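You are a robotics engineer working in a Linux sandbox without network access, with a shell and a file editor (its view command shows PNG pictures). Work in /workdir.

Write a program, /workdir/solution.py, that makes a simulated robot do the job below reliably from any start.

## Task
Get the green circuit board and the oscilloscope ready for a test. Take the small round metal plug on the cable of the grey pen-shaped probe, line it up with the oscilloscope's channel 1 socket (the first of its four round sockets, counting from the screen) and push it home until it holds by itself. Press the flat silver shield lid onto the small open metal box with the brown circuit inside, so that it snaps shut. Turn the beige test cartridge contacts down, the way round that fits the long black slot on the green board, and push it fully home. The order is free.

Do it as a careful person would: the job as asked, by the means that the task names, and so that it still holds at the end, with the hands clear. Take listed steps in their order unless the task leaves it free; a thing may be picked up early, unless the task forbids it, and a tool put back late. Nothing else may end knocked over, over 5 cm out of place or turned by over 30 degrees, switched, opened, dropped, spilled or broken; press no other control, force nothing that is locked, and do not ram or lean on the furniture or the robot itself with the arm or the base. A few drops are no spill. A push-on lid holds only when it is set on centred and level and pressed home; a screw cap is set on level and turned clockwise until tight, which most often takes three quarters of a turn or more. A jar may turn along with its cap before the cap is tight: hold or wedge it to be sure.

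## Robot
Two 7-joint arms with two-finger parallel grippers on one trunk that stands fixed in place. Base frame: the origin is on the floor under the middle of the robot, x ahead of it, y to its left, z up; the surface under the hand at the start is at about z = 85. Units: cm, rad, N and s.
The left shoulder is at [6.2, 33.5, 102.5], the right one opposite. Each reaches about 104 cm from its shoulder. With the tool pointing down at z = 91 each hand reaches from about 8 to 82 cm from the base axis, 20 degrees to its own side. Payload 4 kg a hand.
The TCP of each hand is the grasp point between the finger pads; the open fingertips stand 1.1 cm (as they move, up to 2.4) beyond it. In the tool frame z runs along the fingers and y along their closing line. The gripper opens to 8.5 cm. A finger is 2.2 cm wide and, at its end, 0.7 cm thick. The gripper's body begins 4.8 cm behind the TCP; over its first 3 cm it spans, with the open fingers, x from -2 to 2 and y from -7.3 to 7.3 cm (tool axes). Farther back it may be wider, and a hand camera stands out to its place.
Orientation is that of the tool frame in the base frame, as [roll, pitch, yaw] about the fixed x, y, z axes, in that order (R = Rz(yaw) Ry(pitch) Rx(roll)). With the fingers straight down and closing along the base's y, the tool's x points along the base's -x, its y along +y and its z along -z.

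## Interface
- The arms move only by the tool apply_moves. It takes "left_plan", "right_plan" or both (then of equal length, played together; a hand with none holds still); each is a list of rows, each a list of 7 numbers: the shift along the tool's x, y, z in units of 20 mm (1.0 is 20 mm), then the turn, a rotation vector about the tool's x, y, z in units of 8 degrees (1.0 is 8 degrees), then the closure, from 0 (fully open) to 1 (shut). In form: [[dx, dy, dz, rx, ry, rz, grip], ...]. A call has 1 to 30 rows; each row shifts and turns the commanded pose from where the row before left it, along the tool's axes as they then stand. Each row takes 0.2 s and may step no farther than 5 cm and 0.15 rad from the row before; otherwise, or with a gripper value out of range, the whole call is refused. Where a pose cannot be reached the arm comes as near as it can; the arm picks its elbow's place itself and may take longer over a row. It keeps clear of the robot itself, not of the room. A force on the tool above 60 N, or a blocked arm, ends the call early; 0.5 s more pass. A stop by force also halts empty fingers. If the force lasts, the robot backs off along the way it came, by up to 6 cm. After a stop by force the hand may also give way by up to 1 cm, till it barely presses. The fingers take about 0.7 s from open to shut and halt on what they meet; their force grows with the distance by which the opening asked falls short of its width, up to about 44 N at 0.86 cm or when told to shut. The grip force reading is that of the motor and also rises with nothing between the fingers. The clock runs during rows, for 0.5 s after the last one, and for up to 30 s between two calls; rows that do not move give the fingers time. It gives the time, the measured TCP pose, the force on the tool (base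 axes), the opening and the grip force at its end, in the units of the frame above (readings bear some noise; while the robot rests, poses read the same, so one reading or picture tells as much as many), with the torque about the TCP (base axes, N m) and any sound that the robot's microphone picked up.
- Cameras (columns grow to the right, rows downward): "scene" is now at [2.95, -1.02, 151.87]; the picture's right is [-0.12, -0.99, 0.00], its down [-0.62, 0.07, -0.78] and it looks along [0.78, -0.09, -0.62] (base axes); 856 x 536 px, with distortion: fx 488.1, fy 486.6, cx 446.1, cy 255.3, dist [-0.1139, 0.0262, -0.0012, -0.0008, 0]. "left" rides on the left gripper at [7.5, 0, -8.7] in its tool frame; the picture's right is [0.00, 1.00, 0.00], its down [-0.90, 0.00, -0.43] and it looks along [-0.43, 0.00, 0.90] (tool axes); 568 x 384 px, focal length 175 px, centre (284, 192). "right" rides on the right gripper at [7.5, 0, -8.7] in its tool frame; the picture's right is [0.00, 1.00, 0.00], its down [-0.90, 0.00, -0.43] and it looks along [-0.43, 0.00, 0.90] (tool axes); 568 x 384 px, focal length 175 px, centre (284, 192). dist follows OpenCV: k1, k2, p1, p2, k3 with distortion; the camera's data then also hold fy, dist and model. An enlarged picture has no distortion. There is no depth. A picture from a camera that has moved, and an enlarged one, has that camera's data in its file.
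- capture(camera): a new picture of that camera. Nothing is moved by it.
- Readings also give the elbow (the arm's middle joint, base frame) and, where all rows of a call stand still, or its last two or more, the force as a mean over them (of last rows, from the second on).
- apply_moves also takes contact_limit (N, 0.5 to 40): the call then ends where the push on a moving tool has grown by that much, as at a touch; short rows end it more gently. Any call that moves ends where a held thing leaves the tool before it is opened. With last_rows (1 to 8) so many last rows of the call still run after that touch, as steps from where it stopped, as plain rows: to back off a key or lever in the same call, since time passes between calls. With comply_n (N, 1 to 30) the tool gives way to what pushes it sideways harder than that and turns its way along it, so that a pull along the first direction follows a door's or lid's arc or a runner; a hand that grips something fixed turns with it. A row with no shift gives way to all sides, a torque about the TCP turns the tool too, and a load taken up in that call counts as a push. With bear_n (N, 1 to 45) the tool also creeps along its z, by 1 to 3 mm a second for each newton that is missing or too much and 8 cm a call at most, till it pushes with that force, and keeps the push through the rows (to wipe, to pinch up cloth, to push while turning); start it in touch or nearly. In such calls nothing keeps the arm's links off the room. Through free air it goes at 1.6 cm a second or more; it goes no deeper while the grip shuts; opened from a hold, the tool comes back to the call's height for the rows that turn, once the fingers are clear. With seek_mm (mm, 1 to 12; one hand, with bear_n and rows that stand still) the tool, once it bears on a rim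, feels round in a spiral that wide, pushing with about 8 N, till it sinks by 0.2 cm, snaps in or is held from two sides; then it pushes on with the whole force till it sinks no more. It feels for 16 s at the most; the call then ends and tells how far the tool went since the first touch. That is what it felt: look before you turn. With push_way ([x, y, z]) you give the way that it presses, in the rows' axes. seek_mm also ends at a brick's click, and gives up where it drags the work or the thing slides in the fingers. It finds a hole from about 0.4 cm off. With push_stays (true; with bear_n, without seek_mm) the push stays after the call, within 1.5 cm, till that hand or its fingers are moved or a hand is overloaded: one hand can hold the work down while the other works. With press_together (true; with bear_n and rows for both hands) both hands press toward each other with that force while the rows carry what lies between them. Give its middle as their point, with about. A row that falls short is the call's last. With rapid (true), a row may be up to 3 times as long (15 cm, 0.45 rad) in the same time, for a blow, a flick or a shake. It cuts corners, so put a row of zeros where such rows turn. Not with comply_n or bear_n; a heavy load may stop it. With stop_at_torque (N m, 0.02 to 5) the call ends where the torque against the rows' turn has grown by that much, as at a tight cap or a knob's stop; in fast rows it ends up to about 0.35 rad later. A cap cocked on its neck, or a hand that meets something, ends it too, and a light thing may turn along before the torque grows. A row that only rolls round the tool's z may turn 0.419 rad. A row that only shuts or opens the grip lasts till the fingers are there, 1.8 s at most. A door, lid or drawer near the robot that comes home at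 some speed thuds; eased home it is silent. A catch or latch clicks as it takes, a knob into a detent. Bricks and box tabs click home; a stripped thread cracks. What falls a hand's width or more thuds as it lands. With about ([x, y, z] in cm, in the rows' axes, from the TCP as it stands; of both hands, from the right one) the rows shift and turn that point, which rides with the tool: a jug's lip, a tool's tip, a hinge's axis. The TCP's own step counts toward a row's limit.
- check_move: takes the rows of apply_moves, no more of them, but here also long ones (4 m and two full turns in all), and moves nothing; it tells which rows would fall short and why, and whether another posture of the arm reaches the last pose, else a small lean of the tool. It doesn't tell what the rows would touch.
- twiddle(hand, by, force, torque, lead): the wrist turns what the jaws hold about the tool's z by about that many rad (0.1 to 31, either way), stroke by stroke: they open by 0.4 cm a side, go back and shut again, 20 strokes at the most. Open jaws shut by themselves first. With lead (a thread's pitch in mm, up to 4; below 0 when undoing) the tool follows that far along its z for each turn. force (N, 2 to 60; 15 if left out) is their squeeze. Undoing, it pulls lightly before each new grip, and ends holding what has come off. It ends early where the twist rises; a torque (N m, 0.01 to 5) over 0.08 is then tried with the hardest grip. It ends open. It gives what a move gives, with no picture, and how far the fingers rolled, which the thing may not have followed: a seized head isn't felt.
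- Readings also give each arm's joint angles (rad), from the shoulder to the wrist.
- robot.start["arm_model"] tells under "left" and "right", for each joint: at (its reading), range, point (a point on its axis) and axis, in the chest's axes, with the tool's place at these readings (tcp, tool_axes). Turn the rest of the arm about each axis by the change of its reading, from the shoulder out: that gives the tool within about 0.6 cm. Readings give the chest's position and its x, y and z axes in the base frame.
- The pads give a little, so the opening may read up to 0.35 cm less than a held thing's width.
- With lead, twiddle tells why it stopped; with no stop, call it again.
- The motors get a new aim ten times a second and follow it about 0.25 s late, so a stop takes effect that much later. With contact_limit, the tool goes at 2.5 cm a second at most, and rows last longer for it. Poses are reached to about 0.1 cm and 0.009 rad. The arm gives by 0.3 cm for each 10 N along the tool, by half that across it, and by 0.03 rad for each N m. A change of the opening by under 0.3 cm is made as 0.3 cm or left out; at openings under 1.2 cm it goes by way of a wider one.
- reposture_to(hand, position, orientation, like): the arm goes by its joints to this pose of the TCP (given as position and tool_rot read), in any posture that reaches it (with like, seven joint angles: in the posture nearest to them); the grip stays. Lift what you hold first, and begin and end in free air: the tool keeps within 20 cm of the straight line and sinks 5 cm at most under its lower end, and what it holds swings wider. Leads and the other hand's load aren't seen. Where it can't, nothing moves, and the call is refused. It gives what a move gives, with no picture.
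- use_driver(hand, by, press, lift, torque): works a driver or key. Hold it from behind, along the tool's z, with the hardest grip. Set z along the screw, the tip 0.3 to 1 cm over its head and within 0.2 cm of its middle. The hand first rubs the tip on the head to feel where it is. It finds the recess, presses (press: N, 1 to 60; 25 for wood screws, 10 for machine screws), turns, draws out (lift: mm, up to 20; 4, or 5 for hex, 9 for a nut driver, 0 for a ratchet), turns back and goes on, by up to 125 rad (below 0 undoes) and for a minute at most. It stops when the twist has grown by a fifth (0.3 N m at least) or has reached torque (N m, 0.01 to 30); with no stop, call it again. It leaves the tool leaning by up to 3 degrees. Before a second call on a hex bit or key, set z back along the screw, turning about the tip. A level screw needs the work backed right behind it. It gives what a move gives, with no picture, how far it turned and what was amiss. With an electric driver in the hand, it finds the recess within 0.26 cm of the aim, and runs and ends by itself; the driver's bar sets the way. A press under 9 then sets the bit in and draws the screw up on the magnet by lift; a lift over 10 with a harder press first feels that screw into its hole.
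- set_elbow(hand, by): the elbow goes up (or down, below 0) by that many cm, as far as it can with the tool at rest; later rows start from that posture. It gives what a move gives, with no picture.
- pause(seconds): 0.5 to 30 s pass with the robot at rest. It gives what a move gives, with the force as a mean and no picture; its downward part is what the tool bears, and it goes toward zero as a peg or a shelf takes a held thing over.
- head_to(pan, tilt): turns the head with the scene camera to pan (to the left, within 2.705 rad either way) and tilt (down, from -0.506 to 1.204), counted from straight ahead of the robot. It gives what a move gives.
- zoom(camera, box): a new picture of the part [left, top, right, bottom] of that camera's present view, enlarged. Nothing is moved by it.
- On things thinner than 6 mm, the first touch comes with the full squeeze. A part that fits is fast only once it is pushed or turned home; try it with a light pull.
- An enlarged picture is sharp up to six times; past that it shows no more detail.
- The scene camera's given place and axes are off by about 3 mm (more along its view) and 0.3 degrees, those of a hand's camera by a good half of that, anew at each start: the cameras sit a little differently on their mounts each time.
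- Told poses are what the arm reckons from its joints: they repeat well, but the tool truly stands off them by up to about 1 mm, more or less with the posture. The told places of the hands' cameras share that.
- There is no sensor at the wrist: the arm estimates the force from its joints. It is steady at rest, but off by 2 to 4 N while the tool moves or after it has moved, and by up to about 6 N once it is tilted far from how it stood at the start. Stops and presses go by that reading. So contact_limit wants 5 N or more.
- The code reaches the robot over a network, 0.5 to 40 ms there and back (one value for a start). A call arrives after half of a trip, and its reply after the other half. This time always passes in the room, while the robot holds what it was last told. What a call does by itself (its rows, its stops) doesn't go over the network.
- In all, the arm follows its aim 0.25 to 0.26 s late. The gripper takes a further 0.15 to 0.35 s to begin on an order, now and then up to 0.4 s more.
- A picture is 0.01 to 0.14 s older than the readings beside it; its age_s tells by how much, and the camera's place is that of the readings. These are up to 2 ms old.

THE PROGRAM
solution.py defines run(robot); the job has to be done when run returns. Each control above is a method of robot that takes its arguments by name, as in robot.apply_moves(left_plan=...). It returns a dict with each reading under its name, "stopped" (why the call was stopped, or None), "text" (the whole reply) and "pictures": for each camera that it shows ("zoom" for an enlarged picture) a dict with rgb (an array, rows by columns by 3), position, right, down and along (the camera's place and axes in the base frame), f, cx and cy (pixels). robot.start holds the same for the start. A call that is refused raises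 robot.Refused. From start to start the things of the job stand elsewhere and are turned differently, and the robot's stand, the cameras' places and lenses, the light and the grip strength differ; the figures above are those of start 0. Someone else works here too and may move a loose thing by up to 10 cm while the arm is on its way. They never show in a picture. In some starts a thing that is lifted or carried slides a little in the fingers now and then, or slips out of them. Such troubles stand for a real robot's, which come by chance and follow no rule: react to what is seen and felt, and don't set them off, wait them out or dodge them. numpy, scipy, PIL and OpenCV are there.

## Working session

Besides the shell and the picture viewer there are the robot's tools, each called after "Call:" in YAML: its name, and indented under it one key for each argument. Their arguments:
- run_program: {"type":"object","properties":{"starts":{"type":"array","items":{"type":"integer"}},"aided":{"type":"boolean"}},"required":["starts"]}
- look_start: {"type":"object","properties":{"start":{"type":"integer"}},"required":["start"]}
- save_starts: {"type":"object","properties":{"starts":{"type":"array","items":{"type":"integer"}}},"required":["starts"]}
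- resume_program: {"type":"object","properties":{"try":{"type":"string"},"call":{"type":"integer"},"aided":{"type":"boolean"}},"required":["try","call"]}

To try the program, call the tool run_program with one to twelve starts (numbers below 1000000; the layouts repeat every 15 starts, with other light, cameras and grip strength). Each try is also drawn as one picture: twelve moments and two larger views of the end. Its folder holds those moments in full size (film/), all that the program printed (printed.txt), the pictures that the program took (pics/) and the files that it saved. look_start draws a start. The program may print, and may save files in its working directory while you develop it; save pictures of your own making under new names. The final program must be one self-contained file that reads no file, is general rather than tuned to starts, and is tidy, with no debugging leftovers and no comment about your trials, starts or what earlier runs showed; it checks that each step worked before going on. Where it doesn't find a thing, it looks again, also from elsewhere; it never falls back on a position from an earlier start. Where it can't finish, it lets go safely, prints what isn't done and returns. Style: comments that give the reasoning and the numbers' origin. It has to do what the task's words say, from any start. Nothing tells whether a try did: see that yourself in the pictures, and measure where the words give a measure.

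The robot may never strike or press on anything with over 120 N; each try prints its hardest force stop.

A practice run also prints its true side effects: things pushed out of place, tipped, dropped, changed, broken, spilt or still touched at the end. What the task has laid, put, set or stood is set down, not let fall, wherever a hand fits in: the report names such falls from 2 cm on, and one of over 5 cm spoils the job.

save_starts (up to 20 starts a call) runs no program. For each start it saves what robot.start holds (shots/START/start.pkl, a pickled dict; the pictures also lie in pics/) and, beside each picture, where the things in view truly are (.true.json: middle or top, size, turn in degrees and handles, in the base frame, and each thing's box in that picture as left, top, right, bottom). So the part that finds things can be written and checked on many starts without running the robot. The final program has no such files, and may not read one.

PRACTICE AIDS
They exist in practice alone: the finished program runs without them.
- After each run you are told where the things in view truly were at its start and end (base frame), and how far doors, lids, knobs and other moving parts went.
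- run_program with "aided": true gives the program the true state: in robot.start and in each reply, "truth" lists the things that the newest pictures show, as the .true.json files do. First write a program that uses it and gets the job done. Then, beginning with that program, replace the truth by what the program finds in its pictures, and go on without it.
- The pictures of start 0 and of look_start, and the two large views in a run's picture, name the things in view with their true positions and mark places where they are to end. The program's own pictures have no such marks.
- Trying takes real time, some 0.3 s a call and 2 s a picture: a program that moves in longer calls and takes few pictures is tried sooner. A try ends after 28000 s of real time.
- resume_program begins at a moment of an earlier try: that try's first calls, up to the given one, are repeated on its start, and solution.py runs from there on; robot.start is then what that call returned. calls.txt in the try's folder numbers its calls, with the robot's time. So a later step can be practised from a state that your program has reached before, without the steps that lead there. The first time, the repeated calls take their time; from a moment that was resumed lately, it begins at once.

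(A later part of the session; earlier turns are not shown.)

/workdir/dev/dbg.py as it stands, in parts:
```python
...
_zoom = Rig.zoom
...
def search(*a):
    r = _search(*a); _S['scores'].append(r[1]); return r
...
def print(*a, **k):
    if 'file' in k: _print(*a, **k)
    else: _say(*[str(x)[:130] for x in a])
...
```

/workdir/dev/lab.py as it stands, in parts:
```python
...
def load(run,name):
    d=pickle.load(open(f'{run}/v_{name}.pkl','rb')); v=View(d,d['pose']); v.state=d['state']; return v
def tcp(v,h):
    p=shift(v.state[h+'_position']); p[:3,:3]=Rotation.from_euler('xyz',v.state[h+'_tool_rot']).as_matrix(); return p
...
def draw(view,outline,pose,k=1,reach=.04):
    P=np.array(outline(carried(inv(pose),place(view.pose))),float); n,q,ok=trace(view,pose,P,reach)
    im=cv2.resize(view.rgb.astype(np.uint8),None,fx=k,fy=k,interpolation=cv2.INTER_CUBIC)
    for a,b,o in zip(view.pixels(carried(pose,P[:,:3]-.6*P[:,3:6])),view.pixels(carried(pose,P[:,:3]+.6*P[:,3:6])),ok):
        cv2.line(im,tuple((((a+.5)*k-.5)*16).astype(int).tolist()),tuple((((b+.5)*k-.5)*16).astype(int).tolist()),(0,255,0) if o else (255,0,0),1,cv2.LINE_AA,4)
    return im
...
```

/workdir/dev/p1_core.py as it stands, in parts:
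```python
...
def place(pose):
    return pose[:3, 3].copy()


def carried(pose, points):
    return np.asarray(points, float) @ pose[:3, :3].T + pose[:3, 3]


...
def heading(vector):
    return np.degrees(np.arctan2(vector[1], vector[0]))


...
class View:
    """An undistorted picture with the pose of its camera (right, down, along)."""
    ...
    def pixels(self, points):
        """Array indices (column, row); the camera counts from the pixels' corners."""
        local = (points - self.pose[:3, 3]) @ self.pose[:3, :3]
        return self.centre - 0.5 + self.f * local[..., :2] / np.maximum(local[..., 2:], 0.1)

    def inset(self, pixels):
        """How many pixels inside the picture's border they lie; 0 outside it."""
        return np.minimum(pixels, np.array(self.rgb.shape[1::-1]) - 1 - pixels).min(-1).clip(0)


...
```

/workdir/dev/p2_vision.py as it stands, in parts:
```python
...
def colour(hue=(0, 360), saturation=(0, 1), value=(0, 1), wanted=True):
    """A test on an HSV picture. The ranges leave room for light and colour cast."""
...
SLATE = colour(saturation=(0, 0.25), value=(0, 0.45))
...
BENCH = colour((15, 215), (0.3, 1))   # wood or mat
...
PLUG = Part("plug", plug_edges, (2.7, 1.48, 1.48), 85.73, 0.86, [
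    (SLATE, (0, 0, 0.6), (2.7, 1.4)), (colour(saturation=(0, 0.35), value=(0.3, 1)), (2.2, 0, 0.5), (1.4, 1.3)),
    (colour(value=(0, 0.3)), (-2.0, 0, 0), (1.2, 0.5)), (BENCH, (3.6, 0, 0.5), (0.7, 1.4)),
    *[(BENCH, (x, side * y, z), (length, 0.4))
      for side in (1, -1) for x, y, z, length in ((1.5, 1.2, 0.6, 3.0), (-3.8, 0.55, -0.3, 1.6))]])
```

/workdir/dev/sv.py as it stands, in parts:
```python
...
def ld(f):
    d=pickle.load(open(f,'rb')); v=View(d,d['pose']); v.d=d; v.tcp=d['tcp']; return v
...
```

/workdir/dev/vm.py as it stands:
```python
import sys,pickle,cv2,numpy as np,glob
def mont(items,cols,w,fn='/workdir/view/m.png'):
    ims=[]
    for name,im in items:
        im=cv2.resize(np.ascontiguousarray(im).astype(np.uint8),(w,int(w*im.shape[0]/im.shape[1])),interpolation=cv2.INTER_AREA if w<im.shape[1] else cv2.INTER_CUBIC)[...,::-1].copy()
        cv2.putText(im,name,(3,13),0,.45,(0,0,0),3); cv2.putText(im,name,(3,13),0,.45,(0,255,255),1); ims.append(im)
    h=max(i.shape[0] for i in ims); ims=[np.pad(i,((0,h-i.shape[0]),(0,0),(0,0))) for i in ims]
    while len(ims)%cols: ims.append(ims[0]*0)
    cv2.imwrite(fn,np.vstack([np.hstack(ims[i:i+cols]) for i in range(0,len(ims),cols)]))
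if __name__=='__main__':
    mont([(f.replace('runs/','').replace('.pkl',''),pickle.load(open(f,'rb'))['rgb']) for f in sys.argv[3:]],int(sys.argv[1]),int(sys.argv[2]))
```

View /workdir/runs/026_start79/film.png

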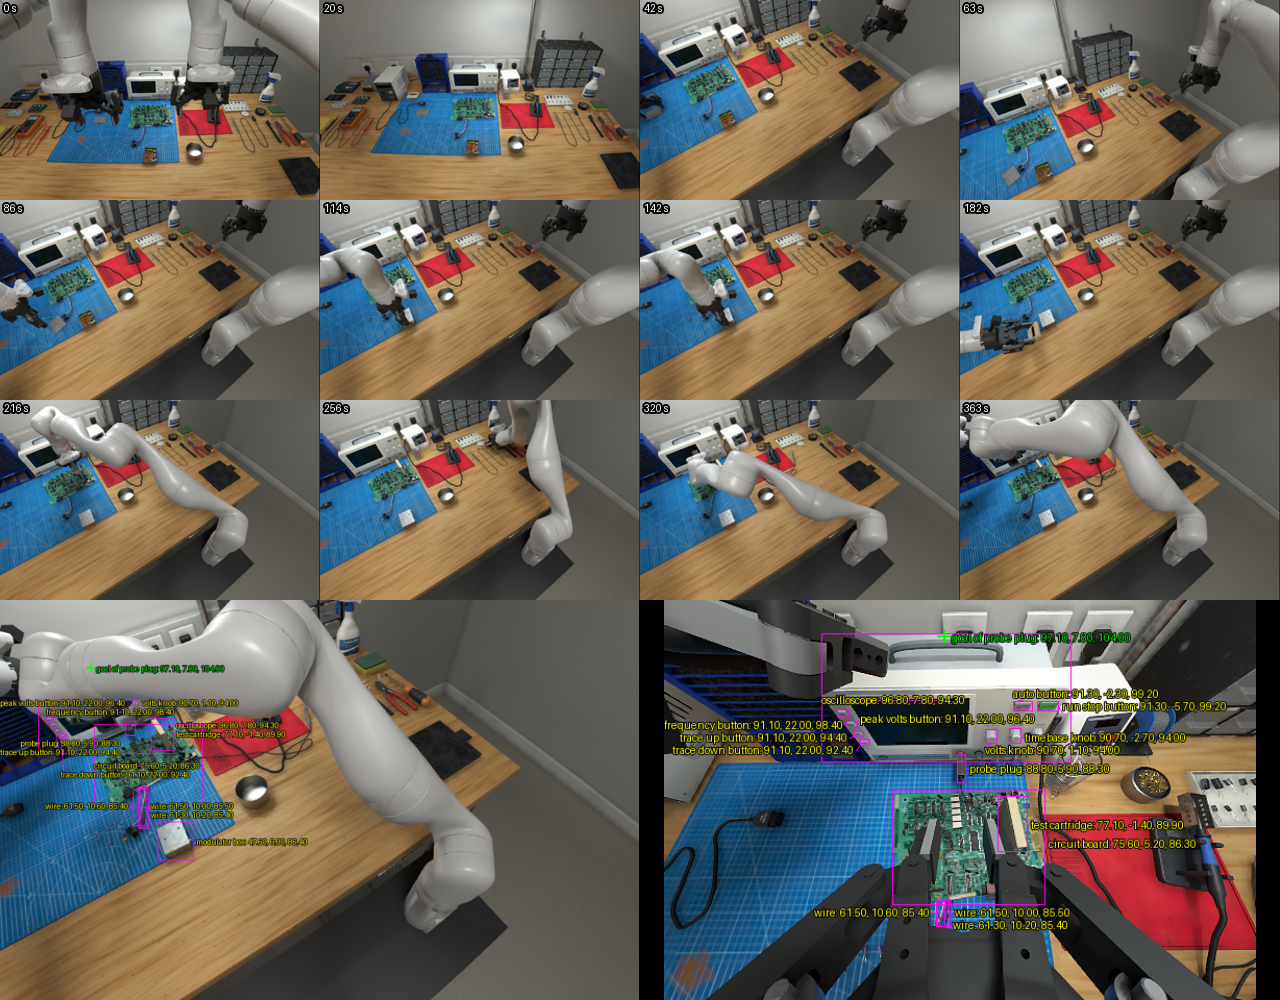

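```bash
cd /workdir/runs; cat ../dev/sv.py | head -40; ls 026_start79/v_*.pkl | head -16 | xargs -n1 basename | tr '\n' ' '; cat > ../dev/h10.py <<'E'
exec(open('/workdir/dev/sv.py').read().split("if __name__")[0])
out=[]
for f in ('79/v_07','79/v_11','79/v_13','85/v_08','85/v_14','85/v_16','85/v_19','85/v_20','85/v_25'):
    v=ld(glob.glob('026_start'+f+'*')[0]); out.append((f,v.rgb.astype(np.uint8)))
mont(out,3,620)
E
python3 ../dev/h10.py
```

```text
# show saved dev views with their best fit drawn: sv.py cols width files...
import sys
exec(open('/workdir/dev/lab.py').read())
PARTS={p.name:p for p in (LID,BOX,CARTRIDGE,SLOT,SOCKET,PLUG)}
def ld(f):
    d=pickle.load(open(f,'rb')); v=View(d,d['pose']); v.d=d; v.tcp=d['tcp']; return v
if __name__=='__main__':
    out=[]
    for f in sys.argv[3:]:
        v=ld(f); name=os.path.basename(f)[2:-4]; part=[p for n,p in PARTS.items() if n in name][0]
        if v.d['fits']:
            g,p,q=max(v.d['fits'],key=lambda f:f[2]); out.append((f.split('/')[-2]+' '+name+' %.2f'%q,draw(v,part.edges,p,2)))
        else: out.append((f.split('/')[-2]+' '+name,v.rgb))
    mont(out,int(sys.argv[1]),int(sys.argv[2]))
v_01_fingers_left.pkl v_02_fingers_right.pkl v_03_wide_lid.pkl v_04_at_lid.pkl v_05_at_lid.pkl v_06_held_lid_left.pkl v_07_wide_lid.pkl v_08_at_lid.pkl v_09_wide_lid.pkl v_10_at_lid.pkl v_11_at_lid.pkl v_12_held_lid_left.pkl v_13_wide_box.pkl v_14_at_box.pkl v_15_held_lid_left.pkl v_16_wide_box.pkl 
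```

View /workdir/view/m.png

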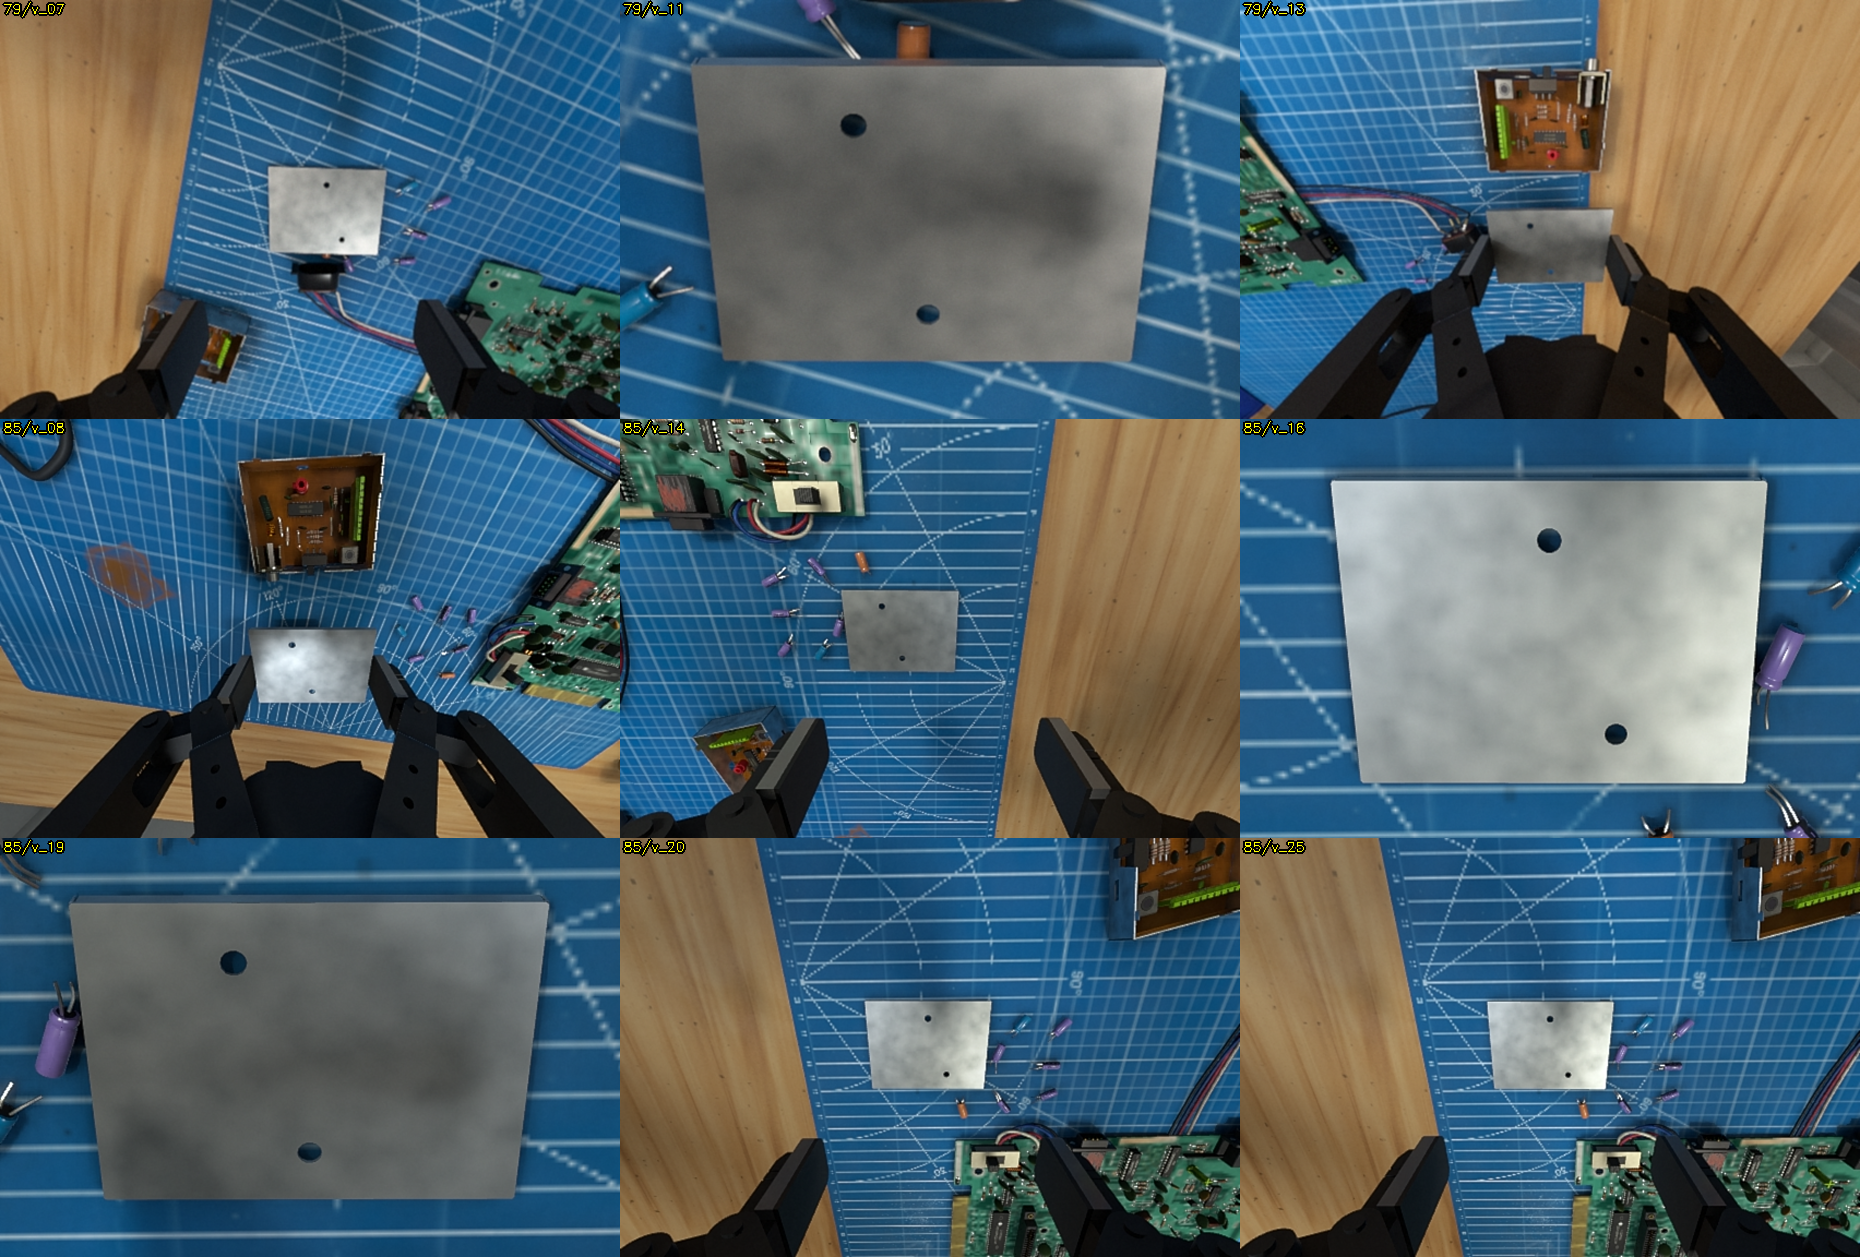

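```bash
cd /workdir; python3 - <<'E'
import json,glob,collections
names=collections.defaultdict(list)
for f in sorted(glob.glob('shots/*/*/*.true.json')+glob.glob('shots/*/*.true.json')):
    d=json.load(open(f)); 
    items=d if isinstance(d,list) else d.get('things',d)
    for it in (items if isinstance(items,list) else [dict(name=k,**v) for k,v in items.items()]):
        n=it.get('name')
        if 'cap' in n: names[(f.split('/')[1],n)].append(tuple(it.get('middle')))
for k,v in sorted(names.items()): print(k,sorted(set(v)))
E
grep -v "push d" runs/026_start79/log.txt | cut -c1-170 | sed -n 45,90p; grep -n "plug head" runs/026_start85/log.txt
```

```text
191.2 grip left cartridge v25 [-0.01 -0.    0.01] [0.03 0.02 0.01] match 0.85 4 open 7.2
196.4 seize cartridge call 134 opening 1.4 grip 38.2 F [ 0.2  4.4 -0.1] tcp z 93.90 in tool [0.6  0.1  1.51]
212.8 locate slot v26 [77.    1.4  87.17 96.    1.  ] [0.88]
212.8 measure slot v27 [77.21  1.48 87.26 95.23  0.  ] match [1.]
214.4 grip right cartridge v28 [-0.02 -0.   -0.03] [-0.02  0.47 -0.04] match 0.89 4 open 1.4
218.2 lined up cartridge call 147 [ 0.35  0.01 -0.04  0.04 -0.35  0.13] twist 159 strain 0.91 lean 23 q7 157
229.0   call 156   ['heard: snap']
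234.9 board slid [-0.11 -2.73  0.  ] [-2.9  3.   1.1]
238.2 DONE cartridge call 163 by sight moved [ 0.01 -0.01 -0.   -0.26  0.   -0.4 ] match 0.97 at [77.15 -1.22 90.7 ]
239.4 locate plug head [ 70.6  -53.3   85.73   2.     1.  ] [0.96]
250.6 locate plug v30 [ 70.7  -54.    85.73   2.     1.  ] [0.91]
250.6 measure plug v31 [ 70.56 -54.04  85.75  -0.15   0.  ] match [0.97]
253.3 measure plug v32 [ 70.54 -54.05  85.8   -0.08   0.  ] match [1.]
258.5   call 175 STOP stopped in row 8 (right hand): the force on the tool changed by as much as was asked; the  []
260.5 seize plug call 177 opening 1.52 grip 38.6 F [ 0.6 -0.3 -1.3] tcp z 87.62 in tool [-0.68 -0.    2.  ]
261.6 grip right plug v33 [0. 0. 0.] [-0.    0.15  0.  ] match 1.00 4 open 1.52
271.9 locate socket v34 [90.    5.9  88.25  0.    1.  ] [0.71]
271.9 measure socket v35 [89.89  5.87 88.29 -0.22  0.  ] match [0.99]
283.9   call 190 STOP stopped in row 10 (left hand): the force on the tool changed by as much as was asked; the  []
287.2 measure socket v36 [89.91  5.84 88.32 -0.18  0.  ] match [0.97]
288.4 SLID right plug v37 [ 0.56 -0.01 -0.99] [ 0.05 -6.63 -0.04] match 0.82 71 open 1.48
296.6 lined up plug call 198 [-0.54  0.04  0.03 -0.02  0.35 -0.18] twist -27 strain 0.75 lean 55 q7 111
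297.9 SLID right plug v38 [-0.62 -0.01  1.06] [-0.12  9.04  0.1 ] match 0.85 71 open 1.48
311.3 #207 Trouble: the plug did not snap home.
322.9 locate socket v39 [90.01  5.94 88.25  0.    1.  ] [0.65]
322.9 measure socket v40 [89.86  5.86 88.34 -0.18  0.  ] match [0.97]
331.8   call 217 STOP stopped in row 10 (left hand): the force on the tool changed by as much as was asked; the  []
334.4 measure socket v41 [89.9   5.85 88.31 -0.13  0.  ] match [0.95]
335.7 grip right plug v42 [-0.01  0.01  0.02] [ 0.08  0.1  -0.07] match 0.97 4 open 1.48
339.5 lined up plug call 225 [-0.27 -0.   -0.02  0.22  0.03 -0.2 ] twist -27 strain 0.87 lean 46 q7 127
344.2 SLID right plug v43 [-0.11  0.01  0.19] [ 0.01  1.57 -0.02] match 0.97 4 open 1.48
347.9   call 233   ['heard: snap']
351.8 DONE plug call 237 by sight moved [-0.06  0.02  0.18 -0.31 -3.54  0.07] match 0.88 at [88.    5.9  88.35]
362.9 #244 All three steps are done.
362.9 most turned shoulder left 192 [-166.  -60. -139.   38.  -78.   55.   59.]
362.9 most turned shoulder right 181 [  74.   22.   59.  132. -175.   10.  151.]
104:388.6 locate plug head [ 69.4  -47.8   85.73   2.     1.  ] [0.9]
106:412.6 locate plug head [ 69.4  -47.8   85.73   2.     1.  ] [0.91]
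108:433.3 locate plug head None [0.82]
109:444.0 locate plug head None [0.82]
111:447.1 locate plug head [ 69.5  -47.8   85.73   4.     1.  ] [0.9]Traceback (most recent call last):
  File "<stdin>", line 8, in <module>
TypeError: 'NoneType' object is not iterable
```

```bash
cd /workdir; sed -n 104,116p runs/026_start85/log.txt | cut -c1-150; f=$(ls shots/4/*/*.true.json shots/4/*.true.json 2>/dev/null| head -1); echo $f; head -c 600 $f; echo; grep -rl "old cap" shots start0 runs/*/pics/*.json 2>/dev/null | head; cd runs; python3 - <<'E'
exec(open('/workdir/dev/sv.py').read().split("if __name__")[0])
out=[]
for f in ('79/v_37','79/v_38'):
    v=ld(glob.glob('026_start'+f+'*')[0]); 
    fits=v.d['fits']; g,p,q=max(fits[:4],key=lambda f:f[2]); out.append((f+' narrow %.2f'%q,draw(v,PLUG.edges,p,2)))
    print([round(f[2],2) for f in fits[:4]])
    out.append((f+' chosen',draw(v,PLUG.edges,v.tcp@v.d['grip'],2)))
for f in sorted(glob.glob('026_start85/v_*wide_plug*'))[:2]:
    v=ld(f); out.append((f,v.rgb.astype(np.uint8)))
mont(out,2,800)
E
```

```text
388.6 locate plug head [ 69.4  -47.8   85.73   2.     1.  ] [0.9]
399.1 locate plug v56 None [0.86]
412.6 locate plug head [ 69.4  -47.8   85.73   2.     1.  ] [0.91]
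420.0 locate plug v57 None [0.86]
433.3 locate plug head None [0.82]
444.0 locate plug head None [0.82]
444.0 #301 Trouble: the plug is nowhere to be seen.
447.1 locate plug head [ 69.5  -47.8   85.73   4.     1.  ] [0.9]
454.6 locate plug v58 [ 70.5  -49.    85.73   2.     1.  ] [0.87]
454.6 measure plug v59 [ 70.49 -48.94  85.7    0.02   0.  ] match [0.88]
457.4 measure plug v60 [ 70.5  -48.94  85.7   -0.14   0.  ] match [0.91]
462.6   call 312 STOP stopped in row 9 (right hand): the force on the tool changed by as much as was asked; the  []
464.7 seize plug call 314 opening 1.47 grip 42.8 F [-0.9 -1.8 -2.8] tcp z 87.36 in tool [-0.65 -0.05  1.98]
shots/4/pics/000_left.true.json
{"time_s": 0.0, "things": [{"name": "probe plug", "centre": [71.3, -54.0, 85.7], "size": [1.5, 1.5, 4.4], "yaw": -90.0, "tilt": 90, "foot_top_z": [85.0, 86.5], "box": [76, 244, 88, 257]}, {"name": "oscilloscope", "centre": [96.6, 7.8, 94.3], "size": [31.2, 18.7, 13.7], "yaw": -90.0, "tilt": 90, "foot_top_z": [85.0, 103.7], "box": [212, 287, 294, 319]}, {"name": "modulator box", "centre": [47.4, 6.1, 86.4], "size": [7.1, 6.0, 2.3], "yaw": 178.0, "tilt": 0, "foot_top_z": [85.2, 87.5], "box": [229, 179, 251, 205]}, {"name": "circuit board", "centre": [75.7, 7.9, 86.3], "size": [19.9, 25.4, 2.1], 
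[np.float64(0.76), np.float64(0.76), np.float64(0.48), np.float64(0.55)]
[np.float64(0.67), np.float64(0.67), np.float64(0.55), np.float64(0.55)]
```

View /workdir/view/m.png

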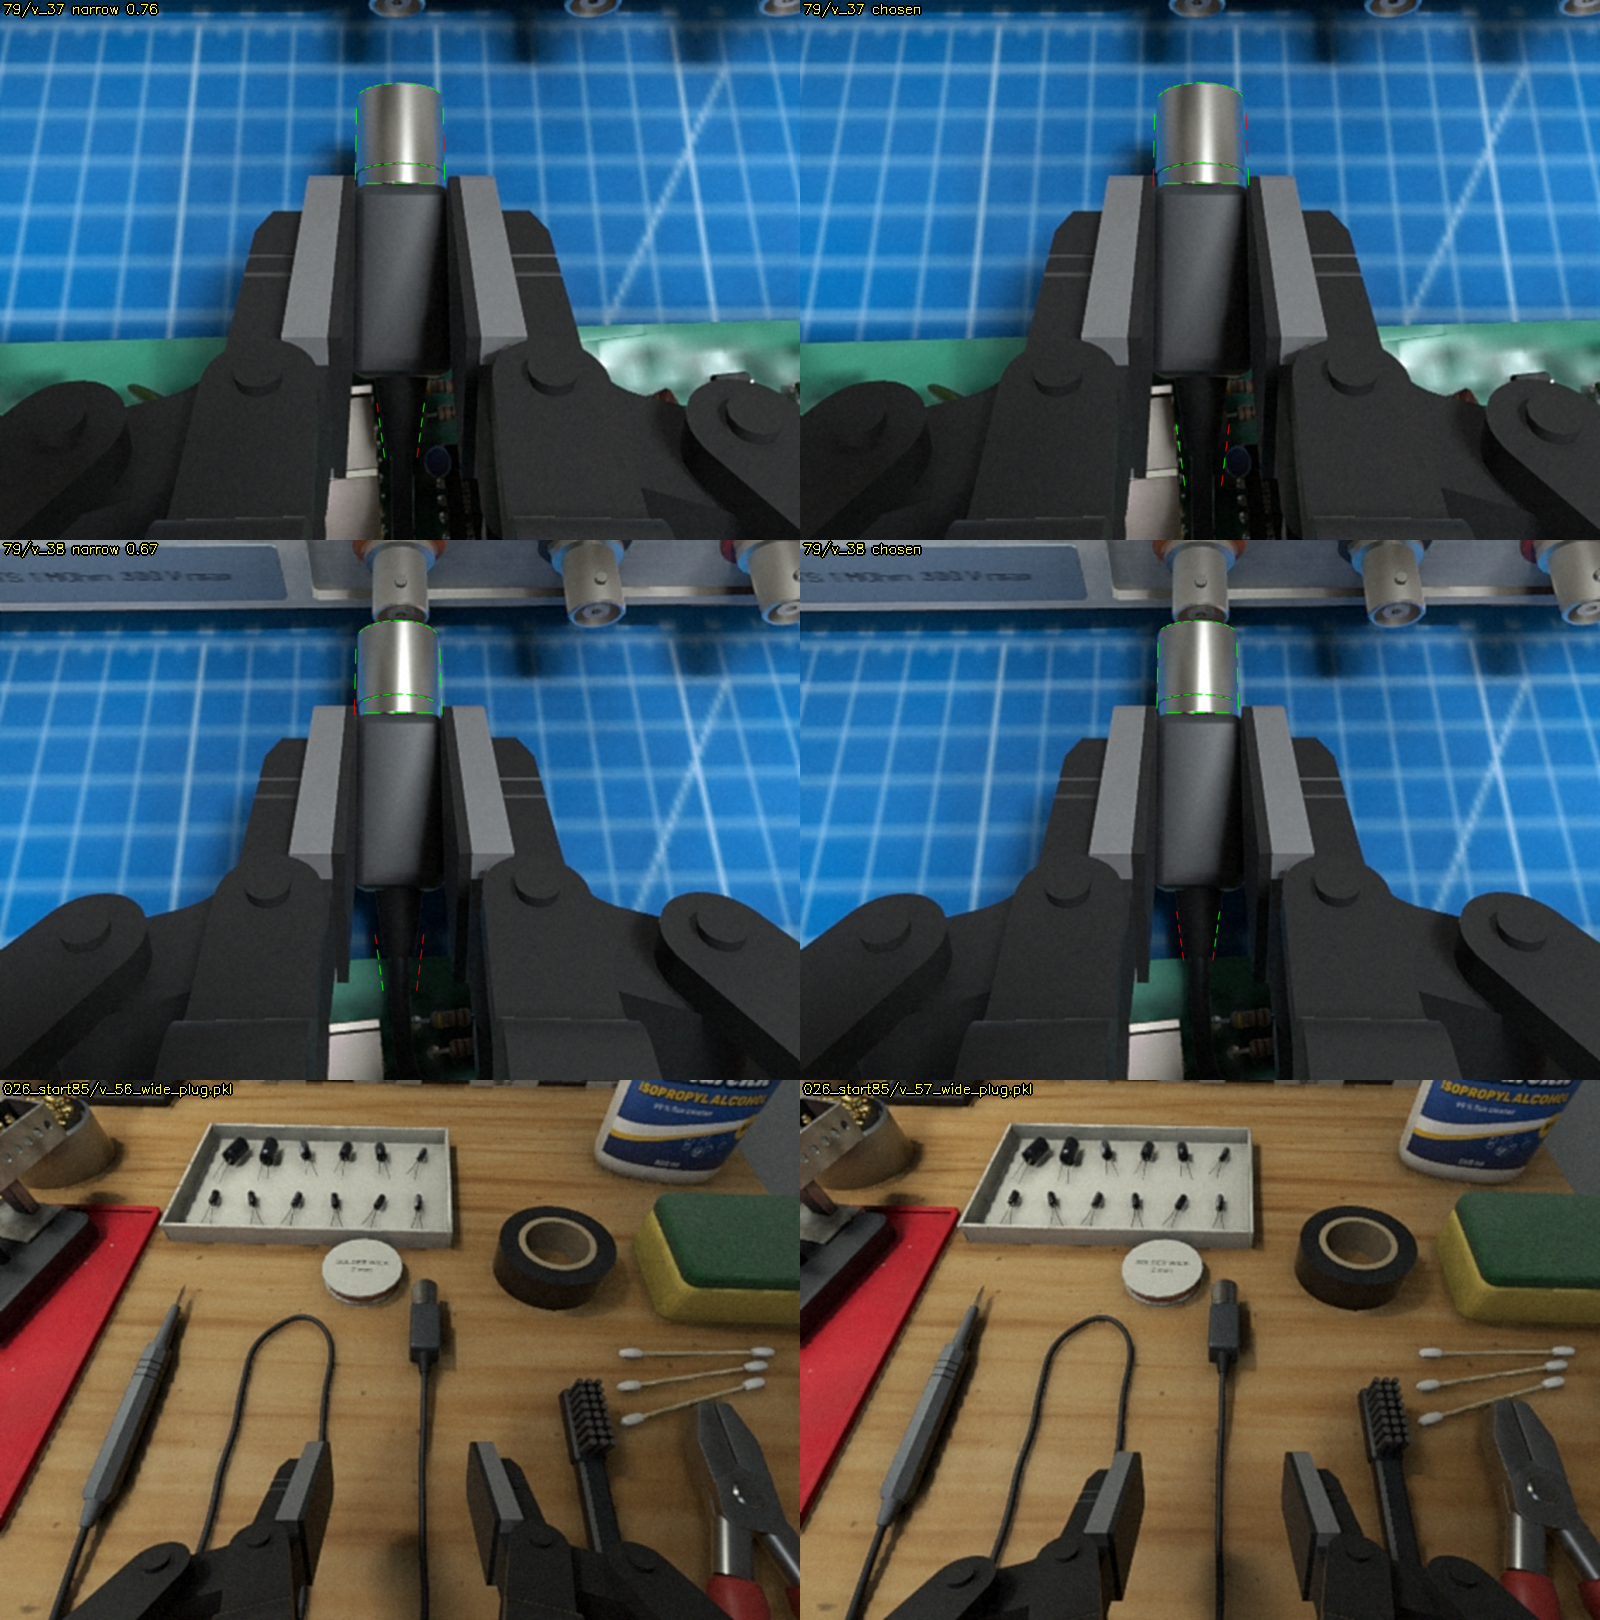

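```bash
cd /workdir
cat dev/lab.py; ls runs/026_start85/pics | head -20; for p in lid box cartridge slot socket plug; do echo $p; grep -h "locate $p head" runs/02[246]*/log.txt | grep -v None | awk '{print $NF}' | tr -d '[]' | sort -n | head -8 | tr '\n' ' '; echo; grep -h "locate $p v" runs/02[26]*/log.txt | awk '{print $NF}' | tr -d '[]' | sort -n | head -10 | tr '\n' ' '; echo; done
```

```text
import sys,pickle,glob,time
sys.path.insert(0,'/workdir/dev')
exec(open('/workdir/dev/p1_core.py').read())
import os
if os.path.exists('/workdir/dev/p2_vision.py'): exec(open('/workdir/dev/p2_vision.py').read())
from vm import mont
np.set_printoptions(precision=3,suppress=True,linewidth=170)
RUNS=sorted(glob.glob('/workdir/runs/01[78]_start*'),key=lambda r:int(r.split('start')[1])%15)
def load(run,name):
    d=pickle.load(open(f'{run}/v_{name}.pkl','rb')); v=View(d,d['pose']); v.state=d['state']; return v
def tcp(v,h):
    p=shift(v.state[h+'_position']); p[:3,:3]=Rotation.from_euler('xyz',v.state[h+'_tool_rot']).as_matrix(); return p
def truth(run): return pickle.load(open(f'{run}/v_truth.pkl','rb'))
def back(v,pix,point,normal):
    d=v.pose[:3,:3]@np.r_[(np.asarray(pix)+.5-v.centre)/v.f,1]; o=place(v.pose)
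    return o+d*((np.asarray(point)-o)@normal)/(d@normal)
def draw(view,outline,pose,k=1,reach=.04):
    P=np.array(outline(carried(inv(pose),place(view.pose))),float); n,q,ok=trace(view,pose,P,reach)
    im=cv2.resize(view.rgb.astype(np.uint8),None,fx=k,fy=k,interpolation=cv2.INTER_CUBIC)
    for a,b,o in zip(view.pixels(carried(pose,P[:,:3]-.6*P[:,3:6])),view.pixels(carried(pose,P[:,:3]+.6*P[:,3:6])),ok):
        cv2.line(im,tuple((((a+.5)*k-.5)*16).astype(int).tolist()),tuple((((b+.5)*k-.5)*16).astype(int).tolist()),(0,255,0) if o else (255,0,0),1,cv2.LINE_AA,4)
    return im
def six(p): return np.r_[place(p),turn_between(np.eye(4),p)]
def refine(items,model,dims,free,rounds=3,reach=.12):
    """items: list of [views,guess,slack]; joint fit of the poses and of the model's dims"""
    dims=dict(dims); ch=np.zeros((len(items),6)); mv=lambda i,c: items[i][1]@shift(c[:3])@turn(c[3:])
    for r in np.geomspace(reach,.04,rounds):
        for it in range(3):
            A=np.eye(len(free))*1e-2; B=np.zeros(len(free)); keep=[]; allr=[]
            for i,(views,g,sl) in enumerate(items):
                M=[]
                for v in views:
                    eye=carried(inv(mv(i,ch[i])),place(v.pose)); P=np.array(model(eye,**dims),float); M.append((v,eye,len(P))+trace(v,mv(i,ch[i]),P,r))
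                def res(c,d,cache={}):
                    out=[]
                    for v,eye,n,nr,q,ok in M:
                        P=np.array(model(eye,**d),float)
                        if len(P)!=n: return None
                        pts=carried(mv(i,c),P[ok,:3]); out.append(((v.pixels(pts)-q)*nr).sum(1)*v.depth(pts)/v.f)
                    return np.concatenate(out)
                r0=res(ch[i],dims); s=max(r/4,.012); w=1/(1+(r0/s)**2)**2/s**2; allr.append(r0)
                Jp=np.array([(res(ch[i]+e*1e-4,dims)-r0)/1e-4 for e in np.eye(6)]).T
                Jd=np.array([(res(ch[i],{**dims,k:dims[k]+1e-5})-r0)/1e-5 for k in free]).T.reshape(len(r0),len(free))
                pr=(.3/np.array(sl,float))**2; H=Jp.T@(Jp*w[:,None])+np.diag(pr); b=Jp.T@(w*r0)+pr*ch[i]; C=Jp.T@(Jd*w[:,None])
                A+=Jd.T@(Jd*w[:,None])-C.T@np.linalg.solve(H,C); B+=Jd.T@(w*r0)-C.T@np.linalg.solve(H,b); keep.append((H,b,C))
            dd=-np.linalg.solve(A,B) if free else np.zeros(0)
            for k,x in zip(free,dd): dims[k]+=x
            for i,(H,b,C) in enumerate(keep): ch[i]-=np.linalg.solve(H,b+C@dd)
    allr=np.concatenate(allr); print({k:round(float(x),3) for k,x in dims.items()},'med',np.median(abs(allr)).round(4),'n',len(allr))
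    return dims,[mv(i,c) for i,c in enumerate(ch)]
_C={}
def cal(run,h):
    if (run,h) not in _C:
        v=load(run,'fingers_'+h); v.pose=HAND_CAMERA; p,q=fit(v,finger_edges,np.eye(4),[.3,.3,.3,.01,.01,.01],.6); p,q=fit(v,finger_edges,p,[.3,.3,.3,.01,.01,.01],.3); _C[run,h]=inv(p)@HAND_CAMERA
    return _C[run,h]
def cview(run,name):
    h='left' if name[:3] in('lid','box','car') else 'right'; v=load(run,name); v.pose=tcp(v,h)@cal(run,h); v.tcp=tcp(v,h); return v
FLAT=[1,1,.3,.2,.2,10]
import json
def pics(r):
    out=[]
    for f in sorted(glob.glob(f'{r}/pics/*_zoom.json')):
        d=json.load(open(f)); d['rgb']=cv2.imread(f[:-4]+'png')[...,::-1]; v=View(d); v.name=os.path.basename(f)[:3]; out.append(v)
    return out
000_left.json
000_left.png
000_right.json
000_right.png
000_scene.json
000_scene.png
003_zoom.json
003_zoom.png
007_zoom.json
007_zoom.png
009_zoom.json
009_zoom.png
014_zoom.json
014_zoom.png
016_zoom.json
016_zoom.png
018_zoom.json
018_zoom.png
021_zoom.json
021_zoom.png
lid
 0.71 0.71 0.78 0.85 0.87 0.92 0.93 
      0.00 0.86 0.91 0.91 
box
0.79 0.8 0.81 0.81 0.82 0.82 0.82 0.83 
0.33 0.87 0.87 0.87 0.88 0.88 0.88 0.88 0.89 0.89 
cartridge
0.48 0.48 0.48 0.48 0.48 0.48 0.48 0.48 
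0.9 0.91 0.91 0.92 0.92 0.92 0.92 0.92 0.93 0.93 
slot
0.84 0.85 0.85 0.85 0.85 0.86 0.86 0.86 
0.86 0.87 0.87 0.88 0.88 0.88 0.88 0.88 0.88 0.89 
socket
0.79 0.79 0.79 0.8 0.8 0.81 0.81 0.81 
0.53 0.55 0.55 0.60 0.61 0.64 0.64 0.65 0.65 0.67 
plug
   0.75 0.83 0.89 0.9 0.9 
0.86 0.86 0.87 0.88 0.9 0.9 0.90 0.91 0.91 0.91 
```

```bash
cd /workdir/runs; cat > ../dev/m1.py <<'E'
exec(open('/workdir/dev/sv.py').read().split("if __name__")[0])
def tiles(r,k=0):
    fs=[f for f in sorted(glob.glob(f'{r}/pics/*_zoom.json')) if json.load(open(f))['position'][2]>140][6*k:6*k+6]
    out=[]
    for f in fs:
        d=json.load(open(f)); d['rgb']=cv2.imread(f[:-4]+'png')[...,::-1]; out.append(View(d))
    return out
def shares(views,patches,pose):
    out=[]
    for test,at,size in patches:
        g=np.stack(np.meshgrid(np.linspace(-.45,.45,9)*size[0],np.linspace(-.45,.45,9)*size[1],[0]),-1).reshape(-1,3)+at
        pts=carried(pose,g); v=max(views,key=lambda v:v.inset(v.pixels(pts)).min())
        px=v.pixels(pts).astype(np.float32)[None]
        out.append(cv2.remap(test(v.hsv),px,None,cv2.INTER_LINEAR).mean())
    return np.array(out)
def hsvs(views,at,size,pose):
    g=np.stack(np.meshgrid(np.linspace(-.45,.45,9)*size[0],np.linspace(-.45,.45,9)*size[1],[0]),-1).reshape(-1,3)+at
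    pts=carried(pose,g); v=max(views,key=lambda v:v.inset(v.pixels(pts)).min())
    return cv2.remap(v.hsv.astype(np.float32),v.pixels(pts).astype(np.float32)[None],None,cv2.INTER_NEAREST)[0]
def best(views,part,centre,reach,passed=(),patches=None):
    patches=patches or part.patches
    p,_=search(views,patches,part.height,centre,reach,.3,range(0,360,10),passed)
    return search(views,patches,part.height,place(p),(.8,.8),.1,heading(p[:,0])+np.arange(-10,11,2))
ALL=sorted(glob.glob('/workdir/runs/02[126]_start*'))
E
cat > ../dev/m2.py <<'E'
exec(open('/workdir/dev/m1.py').read())
np.set_printoptions(precision=2)
for r in ALL:
    fs=sorted(glob.glob(r+'/v_*wide_plug*'))
    if not fs: continue
    v=ld(fs[0]); p,s=best([v],PLUG,v.d['centre'],(11,11)); f,t=best([v],PLUG,v.d['centre'],(11,11),[place(p)])
    T=tiles(r); hp,hs=best(T,PLUG,place(p),(2,2)); 
    b=hsvs([v],(2.2,0,.5),(1.4,1.3),p); 
    print(r[-11:],'hand %.2f/%.2f'%(s,t),shares([v],PLUG.patches,p),'head %.2f'%hs,shares(T,PLUG.patches,hp)[:4],'barrel S',np.percentile(b[:,1],[20,80]),'V',np.percentile(b[:,2],[20,80]))
E
time python3 ../dev/m2.py
```

```text
021_start30 hand 0.94/0.78 [0.97 0.62 1.   1.   0.99 1.   1.   1.  ] head 0.93 [0.94 0.65 0.99 1.  ] barrel S [0.15 0.37] V [0.29 0.51]
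021_start31 hand 0.97/0.74 [0.97 0.85 0.97 1.   1.   1.   1.   1.  ] head 0.94 [0.97 0.7  1.   1.  ] barrel S [0.13 0.34] V [0.36 0.66]
021_start38 hand 0.91/0.82 [0.95 0.51 1.   1.   1.   1.   1.   1.  ] head 0.94 [0.98 0.69 1.   1.  ] barrel S [0.11 0.32] V [0.27 0.52]
021_start40 hand 0.93/0.83 [1.   0.64 0.98 1.   0.95 1.   1.   1.  ] head 0.97 [0.94 0.92 0.96 1.  ] barrel S [0.02 0.13] V [0.25 0.49]
021_start43 hand 0.96/0.80 [0.97 0.76 1.   1.   1.   1.   1.   1.  ] head 0.93 [0.99 0.6  1.   1.  ] barrel S [0.11 0.31] V [0.31 0.56]
022_start34 hand 0.93/0.79 [0.98 0.58 1.   1.   1.   1.   1.   1.  ] head 0.93 [0.97 0.61 1.   1.  ] barrel S [0.14 0.33] V [0.29 0.54]
022_start47 hand 0.93/0.75 [1.   0.62 1.   1.   0.98 1.   1.   1.  ] head 0.93 [0.98 0.62 1.   1.  ] barrel S [0.03 0.28] V [0.29 0.57]
022_start48 hand 0.90/0.76 [0.98 0.5  1.   1.   0.99 1.   1.   1.  ] head 0.96 [0.98 0.8  0.99 1.  ] barrel S [0.1  0.27] V [0.26 0.51]
022_start49 hand 0.96/0.78 [1.   0.79 0.98 1.   1.   1.   1.   1.  ] head 0.94 [0.99 0.71 1.   1.  ] barrel S [0.06 0.25] V [0.32 0.53]
022_start50 hand 0.91/0.78 [0.99 0.51 0.99 1.   0.99 1.   1.   1.  ] head 0.94 [0.98 0.69 1.   1.  ] barrel S [0.08 0.33] V [0.26 0.52]
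022_start51 hand 0.97/0.75 [0.98 0.87 0.97 1.   1.   0.99 1.   1.  ] head 0.96 [0.99 0.85 1.   1.  ] barrel S [0.08 0.28] V [0.35 0.61]
022_start52 hand 0.92/0.78 [0.98 0.54 1.   1.   0.99 1.   1.   1.  ] head 0.93 [0.99 0.62 1.   1.  ] barrel S [0.13 0.35] V [0.28 0.56]
022_start54 hand 0.91/0.77 [0.98 0.52 1.   1.   1.   1.   1.   1.  ] head 0.96 [0.98 0.82 0.99 1.  ] barrel S [0.12 0.28] V [0.28 0.53]
022_start56 hand 0.92/0.74 [0.99 0.5  0.99 1.   1.   1.   1.   1.  ] head 0.92 [0.99 0.59 1.   1.  ] barrel S [0.14 0.35] V [0.27 0.49]
022_start57 hand 0.91/0.75 [0.99 0.49 0.98 1.   0.99 1.   1.   1.  ] head 0.93 [0.99 0.62 1.   1.  ] barrel S [0.13 0.35] V [0.27 0.52]
022_start58 hand 0.96/0.78 [0.98 0.75 0.97 1.   1.   1.   1.   1.  ] head 0.94 [0.99 0.73 1.   1.  ] barrel S [0.1  0.35] V [0.32 0.66]
022_start59 hand 0.95/0.77 [0.99 0.7  0.96 1.   0.98 1.   1.   1.  ] head 0.97 [0.95 0.88 0.99 1.  ] barrel S [0.07 0.38] V [0.31 0.58]
026_start75 hand 0.94/0.76 [0.96 0.69 1.   1.   1.   1.   1.   1.  ] head 0.95 [1.   0.76 1.   1.  ] barrel S [0.1  0.27] V [0.3  0.51]
026_start76 hand 0.90/0.77 [0.99 0.43 1.   1.   1.   1.   1.   1.  ] head 0.94 [0.98 0.65 1.   1.  ] barrel S [0.06 0.2 ] V [0.22 0.43]
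026_start77 hand 0.95/0.79 [0.92 0.72 0.97 1.   1.   1.   1.   1.  ] head 0.96 [0.97 0.85 0.98 1.  ] barrel S [0.21 0.37] V [0.34 0.61]
026_start78 hand 0.97/0.75 [0.98 0.81 0.98 1.   0.98 1.   1.   1.  ] head 0.98 [0.97 0.93 0.98 1.  ] barrel S [0.12 0.25] V [0.33 0.63]
026_start79 hand 0.91/0.78 [0.97 0.48 1.   1.   0.97 1.   1.   1.  ] head 0.93 [0.99 0.62 1.   1.  ] barrel S [0.07 0.21] V [0.27 0.51]
026_start80 hand 0.88/0.80 [0.95 0.4  1.   1.   1.   1.   1.   1.  ] head 0.95 [0.95 0.79 0.99 1.  ] barrel S [0.18 0.44] V [0.21 0.41]
026_start81 hand 0.91/0.82 [0.98 0.47 0.99 1.   0.98 1.   1.   1.  ] head 0.93 [0.99 0.62 1.   1.  ] barrel S [0.04 0.3 ] V [0.27 0.5 ]
026_start82 hand 0.92/0.77 [0.97 0.59 1.   1.   1.   1.   1.   1.  ] head 0.94 [0.97 0.68 0.99 1.  ] barrel S [0.15 0.4 ] V [0.27 0.52]
026_start83 hand 0.90/0.81 [0.95 0.46 1.   1.   1.   1.   1.   1.  ] head 0.93 [0.97 0.62 1.   1.  ] barrel S [0.11 0.35] V [0.24 0.48]
026_start84 hand 0.97/0.74 [0.97 0.87 0.99 1.   1.   0.99 1.   1.  ] head 0.97 [0.97 0.87 0.99 1.  ] barrel S [0.11 0.29] V [0.33 0.62]
026_start85 hand 0.86/0.76 [0.99 0.31 1.   1.   0.99 1.   1.   1.  ] head 0.90 [0.95 0.46 1.   1.  ] barrel S [0.1  0.27] V [0.17 0.38]
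026_start88 hand 0.98/0.83 [0.99 0.99 0.93 1.   0.98 1.   1.   1.  ] head 0.95 [0.98 0.76 1.   1.  ] barrel S [0.02 0.26] V [0.35 0.62]
real	0m55.896s
user	0m52.932s
sys	0m0.735s
```

```bash
cd /workdir/runs; cat > ../dev/m3.py <<'E'
exec(open('/workdir/dev/m1.py').read())
np.set_printoptions(precision=2)
P=PLUG.patches
V={'old':P,
 'a':[P[0],(colour(saturation=(0,.42),value=(.2,1)),(2.2,0,.5),(1.4,1.3))]+P[2:],
 'b':[P[0],(colour(saturation=(0,.42),value=(.2,1)),(2.2,0,.5),(1.4,1.3)),P[2],P[3]]+[(BENCH, (x, side * y, z), (length, 0.4)) for side in (1, -1) for x, y, z, length in ((2.3,1.2,.6,1.4),(0,1.3,.6,2.4), (-2.3, 0.8, -0.1, 1.2))]+[(colour(value=(0,.3)),(-3.6,0,-.3),(1.6,.25))],
 'c':[(SLATE,(0,s*.4,.6),(2.6,.6)) for s in (1,-1)]+[(colour(saturation=(0,.42),value=(.2,1)),(2.2,s*.35,.5),(1.4,.6)) for s in (1,-1)]+P[2:],
}
res={k:[] for k in V}
for r in ALL[::2]+ALL[-2:-1]:
    fs=sorted(glob.glob(r+'/v_*wide_plug*'))
    if not fs: continue
    v=ld(fs[0]); T=tiles(r)
    for k,pa in V.items():
        p,s=best([v],PLUG,v.d['centre'],(3,3),patches=pa); f,t=best([v],PLUG,v.d['centre'],(11,11),[place(p)],pa)
        hp,hs=best(T,PLUG,place(p),(2,2),patches=pa); hf,ht=best(T,PLUG,(60,0),(36,75),[place(hp)],pa)
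        res[k].append((s,t,hs,ht,*place(f)[:2]-place(p)[:2],*place(hf)[:2]))
for k,a in res.items():
    a=np.array(a); print(k,'hand true',a[:,0].min().round(2),'false',a[:,1].max().round(2),'gap',(a[:,0]-a[:,1]).min().round(2),'head true',a[:,2].min().round(2),'false',a[:,3].max().round(2),'gap',(a[:,2]-a[:,3]).min().round(2),a[a[:,1].argmax(),4:6],a[a[:,3].argmax(),6:])
E
time python3 ../dev/m3.py
```

```text
old hand true 0.86 false 0.83 gap 0.09 head true 0.9 false 0.85 gap 0.08 [-8.4  3.9] [69.1  4. ]
a hand true 0.92 false 0.9 gap 0.08 head true 0.97 false 0.89 gap 0.09 [-6.   4.5] [ 74.1 -57. ]
b hand true 0.94 false 0.9 gap 0.07 head true 0.74 false 0.92 gap -0.18 [-5.1 -6.9] [ 54.7 -56.3]
c hand true 0.85 false 0.87 gap 0.07 head true 0.96 false 0.88 gap 0.09 [-9.9  5.2] [ 64.7 -56.3]
real	4m30.914s
user	4m22.417s
sys	0m3.618s
```

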